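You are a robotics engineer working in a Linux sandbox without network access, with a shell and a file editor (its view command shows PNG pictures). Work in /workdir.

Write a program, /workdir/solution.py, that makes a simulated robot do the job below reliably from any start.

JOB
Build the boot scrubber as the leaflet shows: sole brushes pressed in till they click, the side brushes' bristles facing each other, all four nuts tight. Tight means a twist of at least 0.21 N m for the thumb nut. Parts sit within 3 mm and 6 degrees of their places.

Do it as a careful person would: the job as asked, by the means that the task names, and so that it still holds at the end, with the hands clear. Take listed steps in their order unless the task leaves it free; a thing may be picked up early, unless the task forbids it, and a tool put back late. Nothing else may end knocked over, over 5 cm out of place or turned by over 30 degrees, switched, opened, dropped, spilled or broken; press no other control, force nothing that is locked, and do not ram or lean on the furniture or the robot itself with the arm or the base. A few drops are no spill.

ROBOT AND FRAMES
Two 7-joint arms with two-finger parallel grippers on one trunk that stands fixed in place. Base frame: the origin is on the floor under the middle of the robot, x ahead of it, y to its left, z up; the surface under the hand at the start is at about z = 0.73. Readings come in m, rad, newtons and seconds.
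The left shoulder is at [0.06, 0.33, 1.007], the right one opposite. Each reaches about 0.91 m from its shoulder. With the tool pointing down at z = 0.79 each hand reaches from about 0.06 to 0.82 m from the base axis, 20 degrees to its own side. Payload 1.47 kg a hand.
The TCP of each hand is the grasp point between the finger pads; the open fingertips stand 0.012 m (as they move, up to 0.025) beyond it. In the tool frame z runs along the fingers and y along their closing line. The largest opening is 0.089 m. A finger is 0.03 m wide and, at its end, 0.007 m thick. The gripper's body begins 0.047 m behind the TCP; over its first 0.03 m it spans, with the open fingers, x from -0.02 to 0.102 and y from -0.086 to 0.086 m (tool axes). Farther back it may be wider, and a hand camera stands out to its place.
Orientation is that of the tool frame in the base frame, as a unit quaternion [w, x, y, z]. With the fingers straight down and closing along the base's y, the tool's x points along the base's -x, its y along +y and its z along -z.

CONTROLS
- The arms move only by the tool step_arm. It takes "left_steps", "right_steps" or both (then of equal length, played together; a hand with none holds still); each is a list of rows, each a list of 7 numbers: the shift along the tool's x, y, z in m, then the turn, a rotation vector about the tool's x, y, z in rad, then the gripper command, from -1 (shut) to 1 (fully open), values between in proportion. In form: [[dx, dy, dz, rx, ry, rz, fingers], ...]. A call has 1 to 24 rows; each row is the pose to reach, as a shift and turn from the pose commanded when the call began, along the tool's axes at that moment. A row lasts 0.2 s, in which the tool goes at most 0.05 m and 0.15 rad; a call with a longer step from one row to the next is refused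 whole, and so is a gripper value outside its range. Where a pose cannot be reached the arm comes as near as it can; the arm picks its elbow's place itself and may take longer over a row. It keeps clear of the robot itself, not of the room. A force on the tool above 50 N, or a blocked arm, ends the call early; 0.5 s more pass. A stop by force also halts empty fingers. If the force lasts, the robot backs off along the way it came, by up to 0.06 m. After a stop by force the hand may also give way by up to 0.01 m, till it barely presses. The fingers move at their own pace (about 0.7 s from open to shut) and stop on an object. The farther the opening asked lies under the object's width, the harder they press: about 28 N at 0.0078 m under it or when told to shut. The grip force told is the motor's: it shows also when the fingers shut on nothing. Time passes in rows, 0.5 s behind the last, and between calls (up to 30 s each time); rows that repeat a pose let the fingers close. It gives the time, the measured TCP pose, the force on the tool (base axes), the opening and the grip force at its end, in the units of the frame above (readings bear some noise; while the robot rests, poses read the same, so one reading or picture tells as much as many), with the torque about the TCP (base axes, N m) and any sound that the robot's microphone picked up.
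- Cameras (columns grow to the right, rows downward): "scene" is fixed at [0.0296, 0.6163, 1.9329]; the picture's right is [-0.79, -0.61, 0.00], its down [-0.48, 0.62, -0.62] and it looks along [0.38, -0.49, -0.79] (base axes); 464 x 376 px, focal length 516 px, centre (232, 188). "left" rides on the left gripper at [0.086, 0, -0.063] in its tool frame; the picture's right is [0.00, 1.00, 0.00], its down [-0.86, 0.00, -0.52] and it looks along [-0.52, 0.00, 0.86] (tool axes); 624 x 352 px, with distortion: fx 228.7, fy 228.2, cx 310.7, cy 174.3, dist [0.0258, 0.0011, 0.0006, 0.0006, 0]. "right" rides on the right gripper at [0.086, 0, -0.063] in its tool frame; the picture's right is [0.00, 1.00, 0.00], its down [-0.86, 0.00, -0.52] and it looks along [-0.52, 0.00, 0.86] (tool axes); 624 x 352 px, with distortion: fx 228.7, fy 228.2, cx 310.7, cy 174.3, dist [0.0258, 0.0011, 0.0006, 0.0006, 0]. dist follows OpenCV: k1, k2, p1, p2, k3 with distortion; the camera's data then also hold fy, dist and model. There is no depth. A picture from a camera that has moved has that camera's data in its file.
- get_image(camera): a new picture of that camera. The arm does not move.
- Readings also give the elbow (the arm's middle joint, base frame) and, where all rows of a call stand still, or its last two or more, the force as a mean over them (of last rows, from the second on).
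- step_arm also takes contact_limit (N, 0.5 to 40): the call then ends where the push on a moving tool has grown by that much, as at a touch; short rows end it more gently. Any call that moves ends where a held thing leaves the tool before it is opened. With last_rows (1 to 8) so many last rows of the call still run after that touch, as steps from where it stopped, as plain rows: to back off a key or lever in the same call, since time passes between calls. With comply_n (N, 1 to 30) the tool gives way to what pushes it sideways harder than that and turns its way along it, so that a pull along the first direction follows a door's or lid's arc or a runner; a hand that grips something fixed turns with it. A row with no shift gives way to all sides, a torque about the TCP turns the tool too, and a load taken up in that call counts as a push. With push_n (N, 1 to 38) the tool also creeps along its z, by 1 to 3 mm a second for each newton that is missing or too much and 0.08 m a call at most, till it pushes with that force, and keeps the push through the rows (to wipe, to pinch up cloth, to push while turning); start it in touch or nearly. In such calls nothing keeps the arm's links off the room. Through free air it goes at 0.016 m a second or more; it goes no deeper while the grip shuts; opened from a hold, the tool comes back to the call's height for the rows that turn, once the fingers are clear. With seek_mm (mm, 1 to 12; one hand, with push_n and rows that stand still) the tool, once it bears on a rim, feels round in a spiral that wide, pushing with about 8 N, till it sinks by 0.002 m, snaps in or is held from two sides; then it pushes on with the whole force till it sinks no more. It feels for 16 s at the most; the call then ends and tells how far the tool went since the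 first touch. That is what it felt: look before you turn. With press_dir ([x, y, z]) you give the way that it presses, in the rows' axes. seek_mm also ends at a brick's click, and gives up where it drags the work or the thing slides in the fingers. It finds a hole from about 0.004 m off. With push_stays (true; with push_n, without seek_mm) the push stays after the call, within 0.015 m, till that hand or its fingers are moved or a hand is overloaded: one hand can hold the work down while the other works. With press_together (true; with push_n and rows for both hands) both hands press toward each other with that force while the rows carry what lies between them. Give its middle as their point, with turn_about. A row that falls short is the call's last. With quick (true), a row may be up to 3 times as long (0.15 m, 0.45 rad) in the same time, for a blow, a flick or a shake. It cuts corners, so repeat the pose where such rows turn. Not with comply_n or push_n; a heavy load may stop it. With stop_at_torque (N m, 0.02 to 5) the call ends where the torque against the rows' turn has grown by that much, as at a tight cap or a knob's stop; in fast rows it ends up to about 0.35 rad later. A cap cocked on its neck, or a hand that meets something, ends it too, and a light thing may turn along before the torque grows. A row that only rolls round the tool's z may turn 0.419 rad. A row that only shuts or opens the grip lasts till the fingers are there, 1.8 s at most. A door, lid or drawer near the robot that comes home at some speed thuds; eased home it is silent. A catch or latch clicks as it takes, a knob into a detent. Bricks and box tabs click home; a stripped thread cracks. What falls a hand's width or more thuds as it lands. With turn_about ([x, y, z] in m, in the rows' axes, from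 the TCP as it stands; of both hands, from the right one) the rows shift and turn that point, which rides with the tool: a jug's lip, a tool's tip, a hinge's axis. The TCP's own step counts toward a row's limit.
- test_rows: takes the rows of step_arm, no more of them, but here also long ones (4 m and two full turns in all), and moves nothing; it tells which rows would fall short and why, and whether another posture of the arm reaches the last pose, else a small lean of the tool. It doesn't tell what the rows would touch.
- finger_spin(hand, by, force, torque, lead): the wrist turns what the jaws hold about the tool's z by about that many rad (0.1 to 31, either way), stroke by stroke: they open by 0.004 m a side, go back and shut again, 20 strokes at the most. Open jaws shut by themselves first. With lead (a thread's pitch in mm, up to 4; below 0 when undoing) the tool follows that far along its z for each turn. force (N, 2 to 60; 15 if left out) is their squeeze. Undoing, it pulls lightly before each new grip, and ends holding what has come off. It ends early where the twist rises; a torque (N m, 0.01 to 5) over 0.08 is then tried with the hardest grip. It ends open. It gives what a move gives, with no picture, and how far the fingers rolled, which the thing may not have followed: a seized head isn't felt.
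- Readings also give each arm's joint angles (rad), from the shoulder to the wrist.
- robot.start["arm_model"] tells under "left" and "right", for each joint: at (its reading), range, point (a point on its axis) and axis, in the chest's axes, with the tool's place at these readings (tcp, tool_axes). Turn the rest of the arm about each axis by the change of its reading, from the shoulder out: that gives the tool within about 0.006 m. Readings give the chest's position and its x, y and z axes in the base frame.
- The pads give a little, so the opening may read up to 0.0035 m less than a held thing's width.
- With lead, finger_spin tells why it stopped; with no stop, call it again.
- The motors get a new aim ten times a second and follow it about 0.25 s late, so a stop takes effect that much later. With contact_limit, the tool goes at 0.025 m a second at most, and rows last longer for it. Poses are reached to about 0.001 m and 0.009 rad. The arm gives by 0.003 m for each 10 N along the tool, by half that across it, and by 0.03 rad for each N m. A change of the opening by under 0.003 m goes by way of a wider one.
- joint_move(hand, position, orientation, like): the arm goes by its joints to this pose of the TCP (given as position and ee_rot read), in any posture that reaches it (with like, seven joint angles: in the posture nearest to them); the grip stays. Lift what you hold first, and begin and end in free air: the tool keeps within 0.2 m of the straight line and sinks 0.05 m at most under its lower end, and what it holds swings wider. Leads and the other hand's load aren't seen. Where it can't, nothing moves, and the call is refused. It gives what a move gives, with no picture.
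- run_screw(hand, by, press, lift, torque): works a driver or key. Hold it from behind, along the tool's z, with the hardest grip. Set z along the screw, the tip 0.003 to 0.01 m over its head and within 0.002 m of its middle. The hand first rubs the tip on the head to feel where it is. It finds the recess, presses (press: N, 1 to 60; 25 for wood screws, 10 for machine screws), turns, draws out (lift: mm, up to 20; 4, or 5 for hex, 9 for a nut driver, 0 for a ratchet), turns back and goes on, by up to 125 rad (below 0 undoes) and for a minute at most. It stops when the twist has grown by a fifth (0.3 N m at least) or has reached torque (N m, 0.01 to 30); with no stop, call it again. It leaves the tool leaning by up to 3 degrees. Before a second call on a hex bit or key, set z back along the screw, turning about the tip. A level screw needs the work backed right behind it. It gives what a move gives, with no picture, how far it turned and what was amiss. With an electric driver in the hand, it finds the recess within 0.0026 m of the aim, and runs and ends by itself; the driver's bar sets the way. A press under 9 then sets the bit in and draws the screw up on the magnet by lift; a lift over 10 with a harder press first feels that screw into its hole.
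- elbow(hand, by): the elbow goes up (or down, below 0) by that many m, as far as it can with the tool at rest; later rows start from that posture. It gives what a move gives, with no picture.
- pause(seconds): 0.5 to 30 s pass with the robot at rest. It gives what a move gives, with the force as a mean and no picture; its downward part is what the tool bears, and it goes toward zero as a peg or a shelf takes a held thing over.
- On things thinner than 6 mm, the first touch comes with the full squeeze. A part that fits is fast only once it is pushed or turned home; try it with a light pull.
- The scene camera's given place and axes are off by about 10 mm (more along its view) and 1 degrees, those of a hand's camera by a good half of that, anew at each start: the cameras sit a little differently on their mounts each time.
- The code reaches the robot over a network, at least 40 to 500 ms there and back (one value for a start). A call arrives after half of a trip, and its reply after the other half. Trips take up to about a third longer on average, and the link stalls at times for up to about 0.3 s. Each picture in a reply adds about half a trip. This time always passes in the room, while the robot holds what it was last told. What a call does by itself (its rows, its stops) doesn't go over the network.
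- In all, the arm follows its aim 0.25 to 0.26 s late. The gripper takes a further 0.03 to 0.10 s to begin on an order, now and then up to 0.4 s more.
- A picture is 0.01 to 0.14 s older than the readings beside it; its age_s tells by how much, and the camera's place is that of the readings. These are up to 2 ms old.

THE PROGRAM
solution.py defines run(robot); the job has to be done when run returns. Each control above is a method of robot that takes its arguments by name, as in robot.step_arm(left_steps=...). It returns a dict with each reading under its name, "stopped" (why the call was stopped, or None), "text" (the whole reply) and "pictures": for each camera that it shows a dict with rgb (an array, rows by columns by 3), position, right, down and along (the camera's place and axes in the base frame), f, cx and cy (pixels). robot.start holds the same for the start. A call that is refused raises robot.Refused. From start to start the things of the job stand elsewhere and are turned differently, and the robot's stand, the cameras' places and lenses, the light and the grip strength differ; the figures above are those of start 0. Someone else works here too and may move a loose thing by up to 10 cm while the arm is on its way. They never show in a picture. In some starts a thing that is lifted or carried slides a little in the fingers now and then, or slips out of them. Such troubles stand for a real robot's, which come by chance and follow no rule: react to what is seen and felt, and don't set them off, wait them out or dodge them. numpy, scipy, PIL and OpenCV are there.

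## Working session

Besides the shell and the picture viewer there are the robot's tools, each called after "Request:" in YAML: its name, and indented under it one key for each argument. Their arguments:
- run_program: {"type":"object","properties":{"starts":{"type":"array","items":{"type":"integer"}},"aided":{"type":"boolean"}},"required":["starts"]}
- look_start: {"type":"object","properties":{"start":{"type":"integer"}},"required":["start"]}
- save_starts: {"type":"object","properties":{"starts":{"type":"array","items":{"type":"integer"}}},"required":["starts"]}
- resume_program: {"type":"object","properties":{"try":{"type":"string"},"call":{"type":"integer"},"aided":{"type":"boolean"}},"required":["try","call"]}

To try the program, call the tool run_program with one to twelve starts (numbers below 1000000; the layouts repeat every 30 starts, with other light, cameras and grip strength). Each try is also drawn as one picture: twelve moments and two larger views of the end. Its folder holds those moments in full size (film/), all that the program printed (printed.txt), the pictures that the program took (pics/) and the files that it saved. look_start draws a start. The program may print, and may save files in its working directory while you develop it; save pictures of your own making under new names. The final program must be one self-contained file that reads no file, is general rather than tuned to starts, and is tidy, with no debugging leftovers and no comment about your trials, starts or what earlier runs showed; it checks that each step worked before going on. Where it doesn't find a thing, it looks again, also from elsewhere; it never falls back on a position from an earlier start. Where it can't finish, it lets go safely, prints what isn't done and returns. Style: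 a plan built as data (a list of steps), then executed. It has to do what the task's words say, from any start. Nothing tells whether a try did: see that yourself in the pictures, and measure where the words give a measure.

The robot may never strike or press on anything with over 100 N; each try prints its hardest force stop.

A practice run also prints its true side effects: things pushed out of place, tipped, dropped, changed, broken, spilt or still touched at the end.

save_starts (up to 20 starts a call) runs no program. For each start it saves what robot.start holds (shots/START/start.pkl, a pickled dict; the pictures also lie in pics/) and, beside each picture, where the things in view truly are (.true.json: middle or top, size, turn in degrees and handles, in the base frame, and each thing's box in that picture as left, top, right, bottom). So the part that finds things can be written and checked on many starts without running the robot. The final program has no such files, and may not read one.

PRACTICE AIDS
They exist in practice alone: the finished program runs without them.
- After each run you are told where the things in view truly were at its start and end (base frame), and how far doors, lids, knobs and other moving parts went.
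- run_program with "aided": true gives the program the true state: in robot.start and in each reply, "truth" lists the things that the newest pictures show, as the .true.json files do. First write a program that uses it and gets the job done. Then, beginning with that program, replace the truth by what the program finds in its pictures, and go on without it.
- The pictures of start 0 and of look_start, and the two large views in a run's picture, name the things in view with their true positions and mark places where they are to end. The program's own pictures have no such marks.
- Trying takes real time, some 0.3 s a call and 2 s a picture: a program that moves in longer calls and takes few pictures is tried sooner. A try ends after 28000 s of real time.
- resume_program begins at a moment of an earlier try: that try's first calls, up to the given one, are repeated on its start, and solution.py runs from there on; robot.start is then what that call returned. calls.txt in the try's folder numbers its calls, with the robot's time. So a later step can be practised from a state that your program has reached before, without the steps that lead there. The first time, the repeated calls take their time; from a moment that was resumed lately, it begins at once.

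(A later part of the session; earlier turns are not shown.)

```bash
cd /workdir; cat src/s6_work.py
```

```text
# -------------------------------------------------------------------- moving and looking round

HOVER = STUD_TOP + 0.03
TOUR = [(0.03, 0.10, -1), (-0.08, 0.38, -1), (0.08, 0.31, 1), (-0.2, 0.08, 1), (-0.2, 0.33, 1)]
DETOURS = [(0, 0, 0), (0.07, 0.06, 0.7), (-0.03, -0.06, -0.7)]


class Bench:
    """What is known of the table, and how the arms move over it and look at it."""

    def __init__(self, robot):
        self.robot, self.arms = robot, [Arm(robot, 'left'), Arm(robot, 'right')]
        self.station, self.leaflet, self.done, self.loose = None, Solids(), [], []
        self.parked, self.tours = set(), 0

    def built(self):
        return (STUD_SOLIDS + bundle(step.kind.solids.at(step.seat) for step in self.done)).at(self.station)

    def clutter(self, without=None):
        return self.built() + bundle(part.solids for part in self.loose if part is not without)

    def planner(self):
        fixed = (FITTINGS + WALLS).at(self.station) + self.leaflet + self.built()
        return Planner(self.arms, self.station, fixed, self.loose)

    def view(self, arm, reply):
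        return View(arm, reply['pictures'][arm.name], bundle(each.solids() for each in self.arms))

    def look(self, arm):
        return self.view(arm, self.robot.get_image(camera=arm.name))

    def raised(self, arm, frame, level):
        """A pose within reach over the given one, in which the hand and its load are above a level."""
        frame = shifted(frame, max(0, level - carry(frame, arm.outline())[:, 2].min()) * Z)
        inward = unit((arm.chain.shoulder - frame[:3, 3]) * [1, 1, 0])
        for pull, roll in itertools.product((0, 0.01, 0.02, -0.02, 0.04, -0.04, 0.07, 0.1, 0.15), (0, 0.3, -0.3)):
            target = shifted(frame, pull * inward) @ spin(roll * Z)
            if arm.chain.solve(target) is not None:
                return target
        raise Setback(f'the {arm.name} hand cannot get up from there')

    def rise(self, arm):
        """Goes straight up as far as the arm reaches, and on to the height for travelling."""
        top = self.raised(arm, arm.aim, HOVER)
        for height in np.arange(top[2, 3] - arm.aim[2, 3], 0.001, -0.01):
            if arm.chain.solve(shifted(arm.aim, height * Z)) is not None:
                arm.line(shifted(arm.aim, height * Z), step=0.02, settle=1)
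                break
        if not np.allclose(top, arm.aim, atol=0.002):
            arm.line(top, settle=1)

    def is_free(self, arm, postures):
        """Whether the hand and its load keep clear of everything as the joints pass through postures."""
        obstacles = TRUNK + bundle(other.solids() for other in self.arms if other is not arm)
        if self.station is not None:
            obstacles = obstacles + FLOORS.at(self.station) + self.planner().obstacles()
        outline, rooms = arm.outline(), []
        for first, second in itertools.pairwise(postures):
            for angles in np.linspace(first, second, 2 + int(np.abs(second - first).max() / 0.12)):
                frame = arm.chain.forward(angles)[0]
                rooms.append(clearance(obstacles.near(carry(frame, -0.1 * Z), 0.26), carry(frame, outline)))
        return min(rooms) > min(0.022, rooms[0] - 0.004, rooms[-1] - 0.004)

    def routes(self, arm, target):
        yield [target]
        for level in (HOVER + 0.06, HOVER + 0.16):
            first, last = (self.raised(arm, frame, level) for frame in (arm.aim, target))
            yield from ([first, target], [last, target], [first, last, target])
        for yaw in (0, 1.5, -1.5, 2.5):
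            yield [first, pose([0.40, arm.side * 0.25, 1.12], downward(np.pi + yaw)), last, target]

    def swing(self, arm, target):
        for route in self.routes(arm, target):
            postures = [arm.chain.solve(frame) for frame in route]
            if all(angles is not None for angles in postures) and self.is_free(arm, [arm.angles] + postures):
                self.parked.discard(arm)
                for frame, angles in zip(route, postures):
                    arm.swing(frame, angles)
                return
        raise Setback(f'the {arm.name} arm has no free way')

    def park(self, arm):
        if arm not in self.parked:
            self.swing(arm, pose([0.30, arm.side * 0.36, 1.22], downward(arm.side * np.pi / 2)))
            self.parked.add(arm)

    def travel(self, arm, target):
        for other in self.arms:
            if other is not arm:
                self.park(other)
        self.swing(arm, target)

    def looks(self, arm, stops):
        """Pictures from poses given as x, y, z, yaw and pitch, each drawn in to where the arm reaches."""
        views, shoulder = [], arm.chain.shoulder[:2]
        if arm.opening < OPEN:
            arm.grip(OPEN)
        for x, y, z, yaw, pitch in stops:
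            outward = [x, y] - shoulder
            place = shoulder + unit(outward) * np.clip(length(outward), 0.27, 0.62 if pitch else 0.66)
            with contextlib.suppress(Setback):
                self.travel(arm, self.raised(arm, pose([*place, z], downward(yaw, pitch)), HOVER))
                views.append(self.look(arm))
        return views

    def circle_base(self, arm):
        x, y = self.station[:2, 3]
        bearing = np.arctan2(y - arm.chain.shoulder[1], x - arm.chain.shoulder[0])
        return self.looks(arm, [(x, y, 0.93, bearing + arm.side * (0.6 + 1.7 * k), 0) for k in range(4)])

    def tour(self, arm):
        """Pictures of the arm's half of the table, from other places on each round."""
        ahead, aside, swivel = DETOURS[self.tours % len(DETOURS)]
        return self.looks(arm, [(*carry(self.station, [x + ahead, arm.side * (y + aside), 1.0]),
                                 arm.side * (facing * np.pi / 2 + swivel), 0.3) for x, y, facing in TOUR])

    def find_station(self, views):
        """Finds the base, calibrates both cameras on it and finds all the parts."""
        for arm in self.arms:
            arm.gain = white_balance([view for view in views if view.arm is arm])
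        self.station = find_plate(views)
        if self.station is None:
            raise Setback("the scrubber's base is not in sight")
        self.leaflet = LEAFLET.grown(0.04).at(self.station @ leaflet_frame(0.205, 0, 0))
        stations, survey = [], []
        for arm in self.arms:
            close, wide = self.circle_base(arm), self.tour(arm)
            if min(len(close), len(wide)) < 3:
                raise Setback(f'the {arm.name} camera could not be brought over the base')
            stations.append(calibrate(arm, close, wide + [view for view in views if view.arm is arm], self.station))
            survey += close + wide
        if length(stations[0][:3, 3] - stations[1][:3, 3]) > 0.002:
            raise Setback('the two cameras disagree about the base')
        self.station = between(*stations, 0.5)
        self.leaflet = find_leaflet(survey, self.station)
        self.find_loose(survey)

    def follow_station(self, views):
        """Moves the station's frame where the pictures show that the base has been pushed."""
        others = self.clutter() + bundle(arm.load() for arm in self.arms)
        stays, moved = (fit(views, BASE_EDGES, self.station, PLATE * Z, ON_FLOOR, reaches, others=others)
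                        for reaches in ((), (0.005, 0.003, 0.002, 0.001)))
        if moved[1] > max(0.45, stays[1] + 0.1) and moved[2] > 30:
            self.station = moved[0]

    def find_loose(self, views):
        """Brings the list of loose parts up to date."""
        built = self.built()
        for kind in KINDS:
            count = kind.count - sum(step.kind is kind for step in self.done)
            known = [confirmed(part, views, self.station, built) for part in self.loose if part.kind is kind]
            if sum(part.score > 0.55 for part in known) != count:
                known = find_parts(kind, count, views, self.station, built)
            self.loose = [part for part in self.loose if part.kind is not kind] + known

    def survey(self):
        self.tours += 1
        views = [view for arm in self.arms for view in self.tour(arm)]
        self.follow_station(views)
        return views


# ---------------------------------------------------------------------------------- the work

NEARLY_THERE = stiffness_of([0.004, 0.004, 0.0005, 0.01, 0.01, 0.03])
IN_HAND = [0.003, 0.0005, 1e-5, 0.003, 1e-4, 0.004]
NUDGES = 0.0007 * np.array([0 * X, 0 * X, Y, -Y, X, -X, X + Y, -X - Y, X - Y, Y - X, 2 * Y, -2 * Y])
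TWIST, THREAD_PITCH = 0.3, 1.25
ROUNDS = 10


class Job(Bench):
    """Carries out the steps of the plan."""

    def begin(self):
        views = [self.view(arm, self.robot.start) for arm in self.arms]
        for attempt in range(4):
            try:
                return self.find_station(views)
            except Setback as setback:
                print(f'Looking again: {setback}.')
                self.tours += 1
                views = [view for arm in self.arms for view in self.looks(
                    arm, [(0.45, arm.side * y, 1.12, attempt + arm.side * np.pi / 2, 0) for y in (0.05, 0.3)])]
        raise Setback("the scrubber's base was not found")

    def take(self, move):
        arm, kind = move.arm, move.part.kind
        outlook = move.hold @ move.grasp.tool @ pose(-LOOK_BACK * Z)
        self.travel(arm, self.raised(arm, outlook, HOVER))
        arm.opening = move.opening
        arm.line(outlook, settle=3)
        seen = Part(kind, move.hold).refit([self.look(arm)], NEARLY_THERE, (0.004, 0.003, 0.002, 0.0015),
                                           self.clutter(without=move.part))
        if seen.score < 0.35:
            raise Setback(f'the {kind.name} is not where it was seen')
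        tool = seen.pose @ move.grasp.tool
        if not (arm.line(tool @ pose(-0.035 * Z), step=0.005, touch=6) and arm.line(arm.exact(tool), step=0.004, touch=6)):
            raise Setback(f'the fingers met something on their way to the {kind.name}')
        arm.grip(0)
        if not arm.holds(kind):
            arm.grip(move.opening)
            raise Setback(f'the fingers did not close on the {kind.name}')
        lag = (inverse(arm.pose) @ tool)[:3, 3] * [1, 0, 1]
        arm.held = Part(kind, pose(lag) @ inverse(move.grasp.tool))
        self.loose.remove(move.part)
        self.rise(arm)

    def regard(self, arm):
        """Takes a picture to see just where the part sits in the fingers, and returns it."""
        view, kind = self.look(arm), arm.held.kind
        frame, score, _ = fit([view], kind.close_edges, view.tool @ arm.held.pose, kind.middle,
                              stiffness_of(IN_HAND, view.tool[:3, :3]), (0.0035, 0.002, 0.0015, 0.001), kind.solids)
        shift = carry(inverse(view.tool) @ frame, kind.middle) - arm.held.middle
        arm.held = Part(kind, shifted(arm.held.pose, shift * X), score)
        return view

    def bring(self, arm, goal, rim):
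        """Carries the held part to a little above where it will first touch."""
        self.travel(arm, self.raised(arm, arm.tool_for(goal, rim + 0.03), HOVER))
        arm.line(arm.tool_for(goal, rim + 0.03))
        arm.line(arm.tool_for(goal, rim + 0.012), step=0.004, settle=1, touch=3)
        if not arm.holds(arm.held.kind):
            raise Setback(f'the {arm.held.kind.name} is no longer in the fingers')

    def let_go(self, arm):
        arm.grip(arm.held.kind.width + 0.0065)
        arm.held = None

    def set_aside(self, arm, place, goal):
        self.bring(arm, goal, 0.0)
        arm.line(arm.tool_for(goal, -0.002), step=0.003, touch=3)
        self.let_go(arm)
        self.rise(arm)
        self.loose.append(Part(place.kind, place.pose))

    def lower(self, arm, kind, goal, rim):
        """Lines the held part up with its goal and lowers it. Tells whether it went in."""
        def height():
            return (arm.pose @ arm.held.pose)[2, 3] - goal[2, 3]

        if arm.line(arm.exact(arm.tool_for(goal, rim + 0.002)), step=0.0015, touch=3):
            arm.line(shifted(arm.aim, (rim - 0.0035 - height()) * Z), step=0.001, touch=2.5)
        if height() > rim - 0.0013 and kind in (SOLE, SLEEVE, NUT):
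            arm.press(20 if kind is SOLE else 6, seek=3)
        if height() < rim - 0.0013 and kind is NUT:
            return True
        if height() < rim - 0.0013 and kind is SOLE:
            arm.press(20)
            if not arm.heard_click:
                arm.press(28)
        last = rim + 0.001
        while 0.001 < height() < last - 0.0025 and kind is not SOLE:
            last = height()
            arm.line(shifted(arm.aim, -(last + 0.002) * Z), step=0.005, touch=4)
            arm.aim = arm.pose.copy()
        if arm.heard_click if kind is SOLE else height() < rim / 2:
            return True
        arm.line(shifted(arm.aim, max(rim + 0.006 - height(), 0.003) * Z), step=0.003)
        return False

    def insert(self, arm, step, goal):
        goal, rim = inverse(self.station) @ goal, step.rise - step.proud
        self.bring(arm, self.station @ goal, rim)
        self.follow_station([self.regard(arm)])
        arm.line(arm.tool_for(self.station @ goal, rim + 0.006), step=0.002, touch=3)
        for nudge in NUDGES if step.kind in (BAR, SIDE) else NUDGES[:2]:
            if self.lower(arm, step.kind, self.station @ shifted(goal, nudge), rim):
                return self.let_go(arm)
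        raise Setback(f'the {step.kind.name} does not go in')

    def on_seat(self, step, views):
        """How far above its seat the pictures show the step's part, or None if it is not there."""
        seat = self.station @ step.seat
        spreads = stiffness_of([0.0008, 0.0008, 0.003, 0.02, 0.02, 0.02])
        part = max((Part(step.kind, shifted(seat, height * Z)).refit(views, spreads, (0.003, 0.002, 0.0015), self.clutter())
                    for height in np.arange(0, 1.6 * step.proud + 0.001, 0.004)), key=lambda part: part.score)
        x, y, height = part.middle - carry(seat, step.kind.middle)
        is_there = part.score > 0.3 and np.hypot(x, y) < 0.003 and part.tilt < 0.1 and abs(height) < 0.0025 + 1.6 * step.proud
        return height if is_there else None

    def tighten(self, step, arm=None):
        """Runs a nut down its stud and tightens it, starting from any arm unless one is there."""
        seat, grasp = self.station @ step.seat, GRASPS[NUT][0]
        if arm is None:
            arm, frame = self.planner().spinner(Part(NUT, seat), grasp)
            self.travel(arm, shifted(frame @ grasp.tool, LOOK_BACK * Z))
            arm.grip(NUT.width + 0.016)
        is_tight = False
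        for _ in range(8):
            height = self.on_seat(step, [self.look(arm)])
            if height is None:
                raise Setback('the thumb nut is not on its stud')
            if is_tight and height < 0.0015:
                return self.rise(arm)
            facing = downward(np.arctan2(-arm.pose[1, 0], -arm.pose[0, 0]))
            arm.opening = NUT.width + 0.012
            arm.line(arm.exact(pose(carry(seat, grasp.tool[:3, 3] + max(height, 0) * Z), facing)), step=0.004, settle=1)
            is_tight = 'twist' in arm.call('finger_spin', hand=arm.name, by=16, torque=TWIST, lead=THREAD_PITCH)
            arm.aim, arm.opening = arm.pose.copy(), arm.gap
        raise Setback('the thumb nut does not run down')

    def advance(self, step):
        """Makes the next move toward a step. Tells whether that completes it."""
        move = self.planner().choose(step)
        self.take(move)
        if not move.is_final:
            self.set_aside(move.arm, move.place, move.goal)
            return False
        self.insert(move.arm, step, move.goal)
        if step.kind is NUT:
            self.tighten(step, move.arm)
        else:
            self.rise(move.arm)
            if self.on_seat(step, [self.look(move.arm)]) is None:
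                raise Setback(f'the {step.kind.name} is not seen in its place')
        return True

    def free_hands(self):
        """Brings both hands up, after setting aside what they still hold."""
        for arm in self.arms:
            if arm.held and not arm.holds(arm.held.kind):
                arm.held = None
            self.rise(arm)
            if arm.held:
                self.set_aside(arm, *self.planner().shelter(arm))

    def take_stock(self, step):
        """Looks everything over after a setback. Tells whether the step is complete after all."""
        self.free_hands()
        views = self.survey()
        is_there = self.on_seat(step, best_views(views, carry(self.station, step.seat[:3, 3]), 4)) is not None
        if is_there and (step.kind is not SOLE or any(arm.heard_click for arm in self.arms)):
            self.done.append(step)
            self.find_loose(views)
            self.done.pop()
            if step.kind is NUT:
                self.tighten(step)
            return True
        self.find_loose(views)
        return False

    def carry_out(self, step):
        for arm in self.arms:
            arm.heard_click = False
        action = self.advance
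        for _ in range(ROUNDS):
            try:
                if action(step):
                    return self.done.append(step)
                action = self.advance
            except Setback as setback:
                print(f'Setback with the {step.text}: {setback}.')
                action = self.take_stock
        raise Setback(f'the {step.text} failed again and again')

    def leave(self):
        with contextlib.suppress(Setback):
            self.free_hands()
        for arm in self.arms:
            with contextlib.suppress(Setback):
                self.park(arm)


def run(robot):
    job = Job(robot)
    try:
        job.begin()
        for step in PLAN:
            job.carry_out(step)
    except Setback as setback:
        print(f'Stopped: {setback}.')
    job.leave()
    missing = [step.text for step in PLAN if step not in job.done]
    print('Not done: ' + '; '.join(missing) + '.' if missing else 'The boot scrubber is built.')
```

```bash
cd /workdir; cat src/s3_arm.py src/s5_plan.py
```

```text
# --------------------------------------------------------------------------------- the arms

class Chain:
    """The kinematics of one arm, kept in the posture with the elbow straight up."""

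    FREE = [0, 1, 3, 4, 5, 6]

    def __init__(self, model, chest):
        self.home, self.limits = np.array(model['at']), np.array(model['range'])
        self.points, self.axes = carry(chest, model['point']), unit(np.array(model['axis']) @ chest[:3, :3].T)
        self.tool = chest @ pose(model['tcp'], Rotation.from_matrix(np.transpose(model['tool_axes'])).as_matrix())
        self.shoulder = self.points[0]

    def forward(self, angles):
        """The tool's pose, and a point on each joint's axis with its direction."""
        rotation, shift, points, axes = np.eye(3), np.zeros(3), [], []
        for point, axis, change in zip(self.points, self.axes, angles - self.home):
            points.append(rotation @ point + shift)
            axes.append(rotation @ axis)
            rotation = rotation @ turn(axis * change)
            shift = points[-1] - rotation @ point
        return pose(shift, rotation) @ self.tool, np.array(points), np.array(axes)

    def forearm(self, angles):
        """Points along the lower half of the forearm."""
        _, joints, _ = self.forward(angles)
        return np.linspace(joints[3], joints[5], 9)[4:]

    def wrist(self, target):
        flange = carry(target, -0.247 * Z)
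        outward = flange - self.shoulder
        return flange - 0.076 * unit(outward - target[:3, 2] * (outward @ target[:3, 2]))

    def stretch(self, target):
        return length(self.wrist(target) - self.shoulder)

    def solve(self, target, margin=0.04):
        """Joint angles for a pose of the tool, or None if it is out of comfortable reach."""
        if not 0.13 < self.stretch(target) < 0.642:
            return None
        outward = self.wrist(target) - self.shoulder
        angles = np.array([np.arctan2(outward[1], outward[0]) * self.axes[0, 2], 0.2, 0, 1.9, 0, 1.0, 0])
        for _ in range(40):
            frame, points, axes = self.forward(angles)
            error = np.r_[target[:3, 3] - frame[:3, 3], 0.3 * turn_of(target[:3, :3] @ frame[:3, :3].T)]
            if length(error) < 2e-4:
                angles[6] = (angles[6] + np.pi) % (2 * np.pi) - np.pi
                room = np.minimum(angles - self.limits[:, 0], self.limits[:, 1] - angles)
                return angles if room.min() > margin and angles[3] > 0.6 and angles[5] > 0.15 else None
            jacobian = np.r_[np.cross(axes, frame[:3, 3] - points).T, 0.3 * axes.T][:, self.FREE]
            step = jacobian.T @ np.linalg.solve(jacobian @ jacobian.T + 1e-4 * np.eye(6), error)
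            angles[self.FREE] += step * min(1, 0.5 / np.abs(step[:5]).max())
        return None


class Arm:
    """One arm with its gripper and camera. `aim` is the commanded pose, `pose` the measured one."""

    def __init__(self, robot, name):
        start = robot.start
        self.robot, self.name, self.side = robot, name, 1 if name == 'left' else -1
        self.chain = Chain(start['arm_model'][name], pose(start['chest position'], np.transpose(start['chest axes'])))
        self.mount, self.bias, self.gain = CAMERA.copy(), np.zeros(3), np.ones(3, np.float32)
        self.opening, self.held, self.heard_click = OPEN, None, False
        self.read(start)
        self.aim = self.pose.copy()

    def read(self, reply):
        w, x, y, z = reply[self.name + '_ee_rot']
        self.pose = pose(reply[self.name + '_position'], Rotation.from_quat([x, y, z, w]).as_matrix())
        self.force = np.array(reply[self.name + '_contact_force'])
        self.torque = np.array(reply[self.name + '_ft_torque'])
        self.angles = np.array(reply[self.name + '_joint angles'])
        self.gap = reply[self.name + '_finger_gap']

    def call(self, control, **arguments):
        """Runs a control and returns why it was stopped, or ''."""
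        try:
            reply = getattr(self.robot, control)(**arguments)
        except self.robot.Refused as refusal:
            raise Setback(f'{control} was refused: {refusal}')
        self.read(reply)
        self.heard_click |= any(word in line for line in reply['text'].splitlines() if line.startswith('heard')
                                for word in ('snap', 'click'))
        stopped = reply['stopped'] or ''
        if 'left the tool' in stopped:
            self.aim = self.pose.copy()
            raise Setback(f'the part slipped from the {self.name} hand')
        return stopped

    def rows(self, targets, **options):
        steps = [inverse(self.aim) @ target for target in targets]
        grip = float(np.clip(2 * self.opening / OPEN - 1, -1, 1))
        rows = [[*step[:3, 3].tolist(), *turn_of(step).tolist(), grip] for step in steps]
        return self.call('step_arm', **{self.name + '_steps': rows}, **options)

    def line(self, target, step=0.03, settle=0, touch=None):
        """Moves straight to a pose. With `touch` it stops at that force; tells whether it arrived."""
        start, move = self.aim, inverse(self.aim) @ target
        count = int(np.ceil(max(min(length(move[:3, 3]) / step, 24 - settle), length(turn_of(move)) / 0.12, 1)))
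        targets = [between(start, target, (k + 1) / count) for k in range(count)] + [target] * settle
        stopped = self.rows(targets, **({'contact_limit': touch} if touch else {}))
        if not stopped:
            self.aim = target
        elif "on the row's line" in stopped:
            way = target[:3, 3] - start[:3, 3]
            share = (self.pose[:3, 3] - start[:3, 3]) @ way / max(way @ way, 1e-12)
            self.aim = between(start, target, np.clip(share, 0, 1))
        else:
            self.aim = self.pose.copy()
            if not touch:
                raise Setback(f'the {self.name} arm was stopped: {stopped}')
        return not stopped

    def swing(self, target, angles):
        x, y, z, w = Rotation.from_matrix(target[:3, :3]).as_quat().tolist()
        stopped = self.call('joint_move', hand=self.name, position=target[:3, 3].tolist(),
                            orientation=[w, x, y, z], like=angles.tolist())
        self.aim = self.pose.copy() if stopped else target
        if stopped:
            raise Setback(f'the {self.name} arm was stopped: {stopped}')

    def grip(self, opening):
        self.opening = min(opening, OPEN)
        if self.rows([self.aim]):
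            self.aim = self.pose.copy()

    def exact(self, target):
        """The aim that brings the tool to a nearby pose, given how it lags behind its present aim."""
        lag = np.r_[self.aim[:3, 3] - self.pose[:3, 3], turn_of(self.aim[:3, :3] @ self.pose[:3, :3].T)]
        return twisted(target, np.clip(lag, -0.003, 0.003), target[:3, 3])

    def press(self, force, seek=None):
        """Pushes straight down; with `seek` it first feels round for a hole that many mm away."""
        self.rows([self.aim] * 3, push_n=force, press_dir=(-self.aim[2, :3]).tolist(),
                  **({'seek_mm': seek} if seek else {}))
        self.aim = self.pose.copy()

    def holds(self, kind):
        return -0.0045 < self.gap - kind.width < 0.002

    def tool_for(self, goal, height):
        """The tool's pose that holds the part at some height over a goal."""
        return shifted(goal, height * Z) @ inverse(self.held.pose)

    def solids(self):
        """The hand and the arm's links, where they stand now."""
        _, joints, _ = self.chain.forward(self.angles)
        links = [beam(a, b, unit(np.cross(b - a, Z + 0.01)), 0.11, 0.11) for a, b in (joints[[0, 3]], joints[[3, 5]])]
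        return (fingers(self.gap) + HAND).at(self.pose) + bundle(links)

    def load(self):
        return self.held.solids.at(self.pose) if self.held else Solids()

    def outline(self):
        """Points on the hand and on what it holds, in the tool's frame."""
        points = [HAND_SKIN, finger_skin(self.gap)[::3]]
        return np.concatenate(points + ([carry(self.held.pose, self.held.kind.skin[::2])] if self.held else []))


# --------------------------------------------------------------------------------- the plan

@dataclass(eq=False)
class Step:
    text: str
    kind: Kind
    seat: np.ndarray    # the part's final pose in the station's frame
    rise: float         # how far above that it meets the walls or the studs
    proud: float = 0.0  # how far above it the part is let go, to be screwed down


def seat_at(x, y, height, yaw=0.0):
    return pose([x, y, PLATE + height], turn(yaw * Z))


def corner(x, y):
    return ('far ' if x > 0 else 'near ') + ('left' if y > 0 else 'right')


PLAN = (
    [Step(f'sole brush in the {name} pocket', SOLE, seat_at(POCKETS[index], 0, 0, np.pi / 2), 0.008)
     for name, index in (('far', 2), ('near', 0), ('middle', 1))]
    + [Step(f'mud bar in the {name} slot', BAR, seat_at(x, 0, 0, np.pi / 2), 0.020)
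       for name, x in zip(('near', 'far'), SLOTS)]
    + [Step(f'sleeve on the {corner(x, y)} stud', SLEEVE, seat_at(x, y, 0), 0.099) for x, y in STUDS]
    + [Step(f'{name} side brush on its studs', SIDE, seat_at(0, y, 0.045, yaw), 0.054)
       for name, y, yaw in (('left', 0.092, np.pi), ('right', -0.092, 0.0))]
    + [Step(f'thumb nut tight on the {corner(x, y)} stud', NUT, seat_at(x, y, 0.085), 0.014, 0.008) for x, y in STUDS])


# ----------------------------------------------------------------------------------- grasps

@dataclass(eq=False)
class Grasp:
    tool: np.ndarray  # in the part's frame
    pitch: float
    cost: float
    is_straight: bool


def grasps_of(kind, height, depths, offsets, pitches, yaws=(0.0,)):
    """Ways to pinch a part at some height, the fingertips reaching `depth` past that point."""
    grasps = []
    for depth, offset, pitch, yaw in itertools.product(depths, offsets, pitches, yaws):
        along, aside = (0, offset) if kind.is_round else (offset, 0)
        tool = (pose([along, kind.middle[1], height], downward(yaw, pitch))
                @ pose([aside, 0, depth - fingertip(kind.width)]))
        cost = 100 * (depths[0] - depth) + (60 if kind.is_round else 20) * abs(offset) + 2 * abs(pitch)
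        if kind.solids.distance(carry(tool, HAND_SKIN)).min() > 0.004:
            grasps.append(Grasp(tool, pitch, cost + 0.1 * (pitch < 0), pitch == 0 and aside == 0))
    return sorted(grasps, key=lambda grasp: grasp.cost)


def either_way(*values):
    return [0.0] + [sign * value for value in values for sign in (1, -1)]


GRASPS = {
    SOLE: grasps_of(SOLE, 0.012, (0.008, 0.003), either_way(0.006, 0.012, 0.025), either_way(0.15, 0.3)),
    BAR: grasps_of(BAR, 0.036, (0.010, 0.001), either_way(0.02), either_way(0.2, 0.4)),
    SLEEVE: grasps_of(SLEEVE, 0.039, (0.007,), either_way(0.008), either_way(0.25, 0.5, 0.8, 1.0)),
    SIDE: grasps_of(SIDE, 0.028, (0.010, 0.004), either_way(0.02, 0.04), either_way(0.2), (0.0, np.pi)),
    NUT: grasps_of(NUT, 0.0105, (0.0065, 0.004), either_way(0.008), either_way(0.3, 0.6, 0.8, 1.0, 1.25, 1.5, 1.85, 2.3))}
LOOK_BACK = 0.07


def alike(kind, frame):
    """The poses in which the part fills the same place."""
    count = 12 if kind.is_round else 1 if kind is SIDE else 2
    return [frame @ spin(2 * np.pi * k / count * Z) for k in range(count)]


def set_down(place, grasp):
    """The poses in which a part may be let go at a place. A nut may lean, since it rights itself."""
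    lean = np.clip(grasp.pitch, -1, 1) - grasp.pitch if place.tilt < 0.1 else 0.0
    if abs(lean) > 0.55:
        return []
    leaning = shifted(spin(lean * Y), -carry(spin(lean * Y), place.kind.skin)[:, 2].min() * Z)
    return [frame @ leaning for frame in alike(place.kind, place.pose)]


def clearance(solids, points):
    return solids.distance(points).min()


@dataclass(eq=False)
class Move:
    """An arm takes a part with a grasp and brings it to a place."""
    arm: Arm
    part: Part
    hold: np.ndarray  # the part's pose, among those alike, to which the grasp refers
    grasp: Grasp
    opening: float
    place: Part
    goal: np.ndarray  # the part's pose when it is let go
    is_final: bool
    cost: float


class Planner:
    """Chooses the part, the arm and the grasp for a step, by way of a free spot if need be."""

    def __init__(self, arms, station, fixed, loose):
        self.arms, self.station, self.fixed, self.loose = arms, station, fixed, loose
        self.floors = FLOORS.at(station)
        self.known = {}

    def obstacles(self, without=None):
        return self.fixed + TRUNK + bundle(part.solids for part in self.loose if part is not without)

    def stance(self, arm, tool, kind, obstacles, away, rooms):
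        """The cost of gripping at a pose and the room to leave beside each finger, or None.

        The hand must also be able to draw back by the shift `away`.
        """
        stretches = [arm.chain.stretch(frame) for frame in (tool, shifted(tool, away))]
        if min(stretches) < 0.14 or max(stretches) > 0.64:
            return None
        obstacles, shut = obstacles.near(tool[:3, 3], 0.32), carry(tool, finger_skin(kind.width))
        body = carry(tool, HAND_SKIN)
        if clearance(self.floors, np.r_[shut, body]) < 0.0012:
            return None
        close = obstacles.near(tool[:3, 3], 0.13)
        free = min(clearance(obstacles, body) - 0.002, clearance(close, shut))
        if free < 0.0015:
            return None
        best = None
        for room in rooms:
            opened = carry(tool, finger_skin(min(kind.width + 2 * room, OPEN)))
            left = min(free, clearance(close, opened), clearance(self.floors, opened) + 0.006)
            if len(rooms) > 1:
                left = min(left, room)
            if best and left <= best[0]:
                continue
            best = left, room
            if left >= 0.008:
                break
        if best[0] < 0.0015 or clearance(obstacles, body + away) < 0.0035:
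            return None
        for frame in (tool, shifted(tool, away)):
            angles = arm.chain.solve(frame, 0.12)
            if angles is None or clearance(self.fixed, arm.chain.forearm(angles)) < 0.06:
                return None
        strain = ramp(max(stretches), 0.58, 0.64) + ramp(min(stretches), 0.22, 0.14)
        return 2 * ramp(best[0], 0.008, 0.0015) ** 2 + 0.5 * strain, best[1]

    def best_stance(self, arm, grasp, kind, frames, obstacles, away, rooms):
        """The cheapest stance among like poses of a part: its cost, its room and that pose."""
        def outlook(frame):
            tool = frame @ grasp.tool
            return 0.15 * (1 + tool[:2, 0] @ unit(self.station[:2, 3] - tool[:2, 3] + 1e-6))

        best = None
        for frame in sorted(frames, key=outlook):
            if best and outlook(frame) >= best[0]:
                break
            tool = frame @ grasp.tool
            stance = self.stance(arm, tool, kind, obstacles, -LOOK_BACK * tool[:3, 2] if away is None else away, rooms)
            if stance and (not best or stance[0] + outlook(frame) < best[0]):
                best = stance[0] + outlook(frame), stance[1], frame
        return best

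    def taking(self, arm, grasp, part, lifted):
        key = arm, grasp, part
            self.known[key] = self.best_stance(arm, grasp, part.kind, alike(part.kind, part.pose), self.obstacles(lifted),
                                               None, (0.012, 0.008, 0.0055, 0.004, 0.003))

    def leaving(self, arm, grasp, place, rise, lifted):
        key = arm, grasp, place, rise
            self.known[key] = self.best_stance(arm, grasp, place.kind, set_down(place, grasp), self.obstacles(lifted),
                                               (rise + 0.014) * Z, (0.003,))

    def move(self, part, place, rise, is_final, lifted, limit=np.inf):
        """The cheapest way to bring a part to a place in one go, or None."""
        best = None
        for grasp, arm in itertools.product(GRASPS[part.kind], self.arms):
            if grasp.cost + 0.2 >= limit:
                break
            if is_final and part.kind is NUT and not grasp.is_straight:
                continue
            if max(length(thing.middle[:2] - arm.chain.shoulder[:2]) for thing in (part, place)) > 0.85:
                continue
            start = self.taking(arm, grasp, part, lifted)
            end = start and grasp.cost + start[0] < limit and self.leaving(arm, grasp, place, rise, lifted)
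            if end and grasp.cost + start[0] + end[0] < limit:
                limit = grasp.cost + start[0] + end[0]
                best = Move(arm, part, start[2], grasp, part.kind.width + 2 * start[1],
                            place, end[2], is_final, limit)
        return best

    def free_spots(self, kind, attitude=np.eye(3)):
        """Places on the board for a part, those that both arms reach well coming first."""
        obstacles, spots = self.obstacles(), []
        lying = pose(rotation=attitude) @ pose(-kind.middle)
        lying = shifted(lying, -carry(lying, kind.skin)[:, 2].min() * Z)
        yaws = np.pi / 2 * np.arange(4 if kind is SIDE or attitude[2, 2] < 0.5 else 1 if kind.is_round else 2)
        for x, y, yaw in itertools.product((-0.176, -0.13, -0.07, 0.0, 0.07), np.arange(-0.39, 0.4, 0.03), yaws):
            frame = self.station @ pose([x, y, BOARD], turn(yaw * Z)) @ lying
            points = carry(frame, kind.skin[::3])
            rim = points + 0.008 * unit((points - carry(frame, kind.middle)) * [1, 1, 0])
            if (floor_height(self.station, rim) == BOARD).all():
                room = clearance(obstacles.near(frame[:3, 3], 0.16), points)
                if room > 0.012:
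                    reach = [length(frame[:2, 3] - arm.chain.shoulder[:2]) for arm in self.arms]
                    cost = max(reach) + 0.3 * ramp(room, 0.05, 0.012) + 0.3 * ramp(min(reach), 0.33, 0.23)
                    spots.append((cost, Part(kind, frame)))
        return [spot for _, spot in sorted(spots, key=lambda entry: entry[0])[:30]]

    def make_room(self, parts):
        """Shifts one of the parts just as it lies, or else one of their neighbours, to a free spot."""
        def nearness(other):
            return min(clearance(part.solids, carry(other.pose, other.kind.skin)) for part in parts)

        for part in sorted(self.loose, key=nearness)[:len(parts) + 3]:
            on_side = part.kind.is_round and part.tilt > 0.9
            for spot in self.free_spots(part.kind, turn(np.pi / 2 * on_side * Y)):
                move = self.move(part, spot, 0.0, False, part)
                if move:
                    return move
        return None

    def shelter(self, arm):
        """A free spot for the part that an arm holds, and the part's pose when it is let go there."""
        kind, tool = arm.held.kind, inverse(arm.held.pose)
        grasp = Grasp(tool, np.arctan2(-tool[0, 2], -tool[2, 2]), 0.0, False)
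        for attitude in [np.eye(3)] + [turn(np.pi / 2 * Y)] * kind.is_round:
            for spot in self.free_spots(kind, attitude):
                stance = self.leaving(arm, grasp, spot, 0.0, None)
                if stance:
                    return spot, stance[2]
        raise Setback(f'there is no room to set the {kind.name} down')

    def spinner(self, nut, grasp):
        """The arm that is best placed to turn a nut, and the nut's pose as it is to be gripped."""
        stances = [(stance[0], arm, stance[2]) for arm in self.arms
                   for stance in [self.leaving(arm, grasp, nut, LOOK_BACK, None)] if stance]
        if not stances:
            raise Setback('no hand can get at the thumb nut')
        return min(stances, key=lambda stance: stance[0])[1:]

    def choose(self, step):
        parts = [part for part in self.loose if part.kind is step.kind]
        if not parts:
            raise Setback(f'no loose {step.kind.name} is in sight')
        seat, rise, best = Part(step.kind, shifted(self.station @ step.seat, step.proud * Z)), step.rise - step.proud, None
        for part in parts:
            best = self.move(part, seat, rise, True, part, best.cost if best else np.inf) or best
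        limit = best.cost - 1.5 if best else np.inf
        for spot, part in itertools.product(self.free_spots(step.kind) if limit > 1.5 else [], parts):
            move = self.move(part, spot, 0.0, False, part, limit)
            onward = move and self.move(spot, seat, rise, True, None, limit - move.cost)
            if onward:
                best, limit = move, move.cost + onward.cost - 0.5
        best = best or self.make_room(parts)
        if not best:
            raise Setback(f'no hand can get at a {step.kind.name}')
        return best
```

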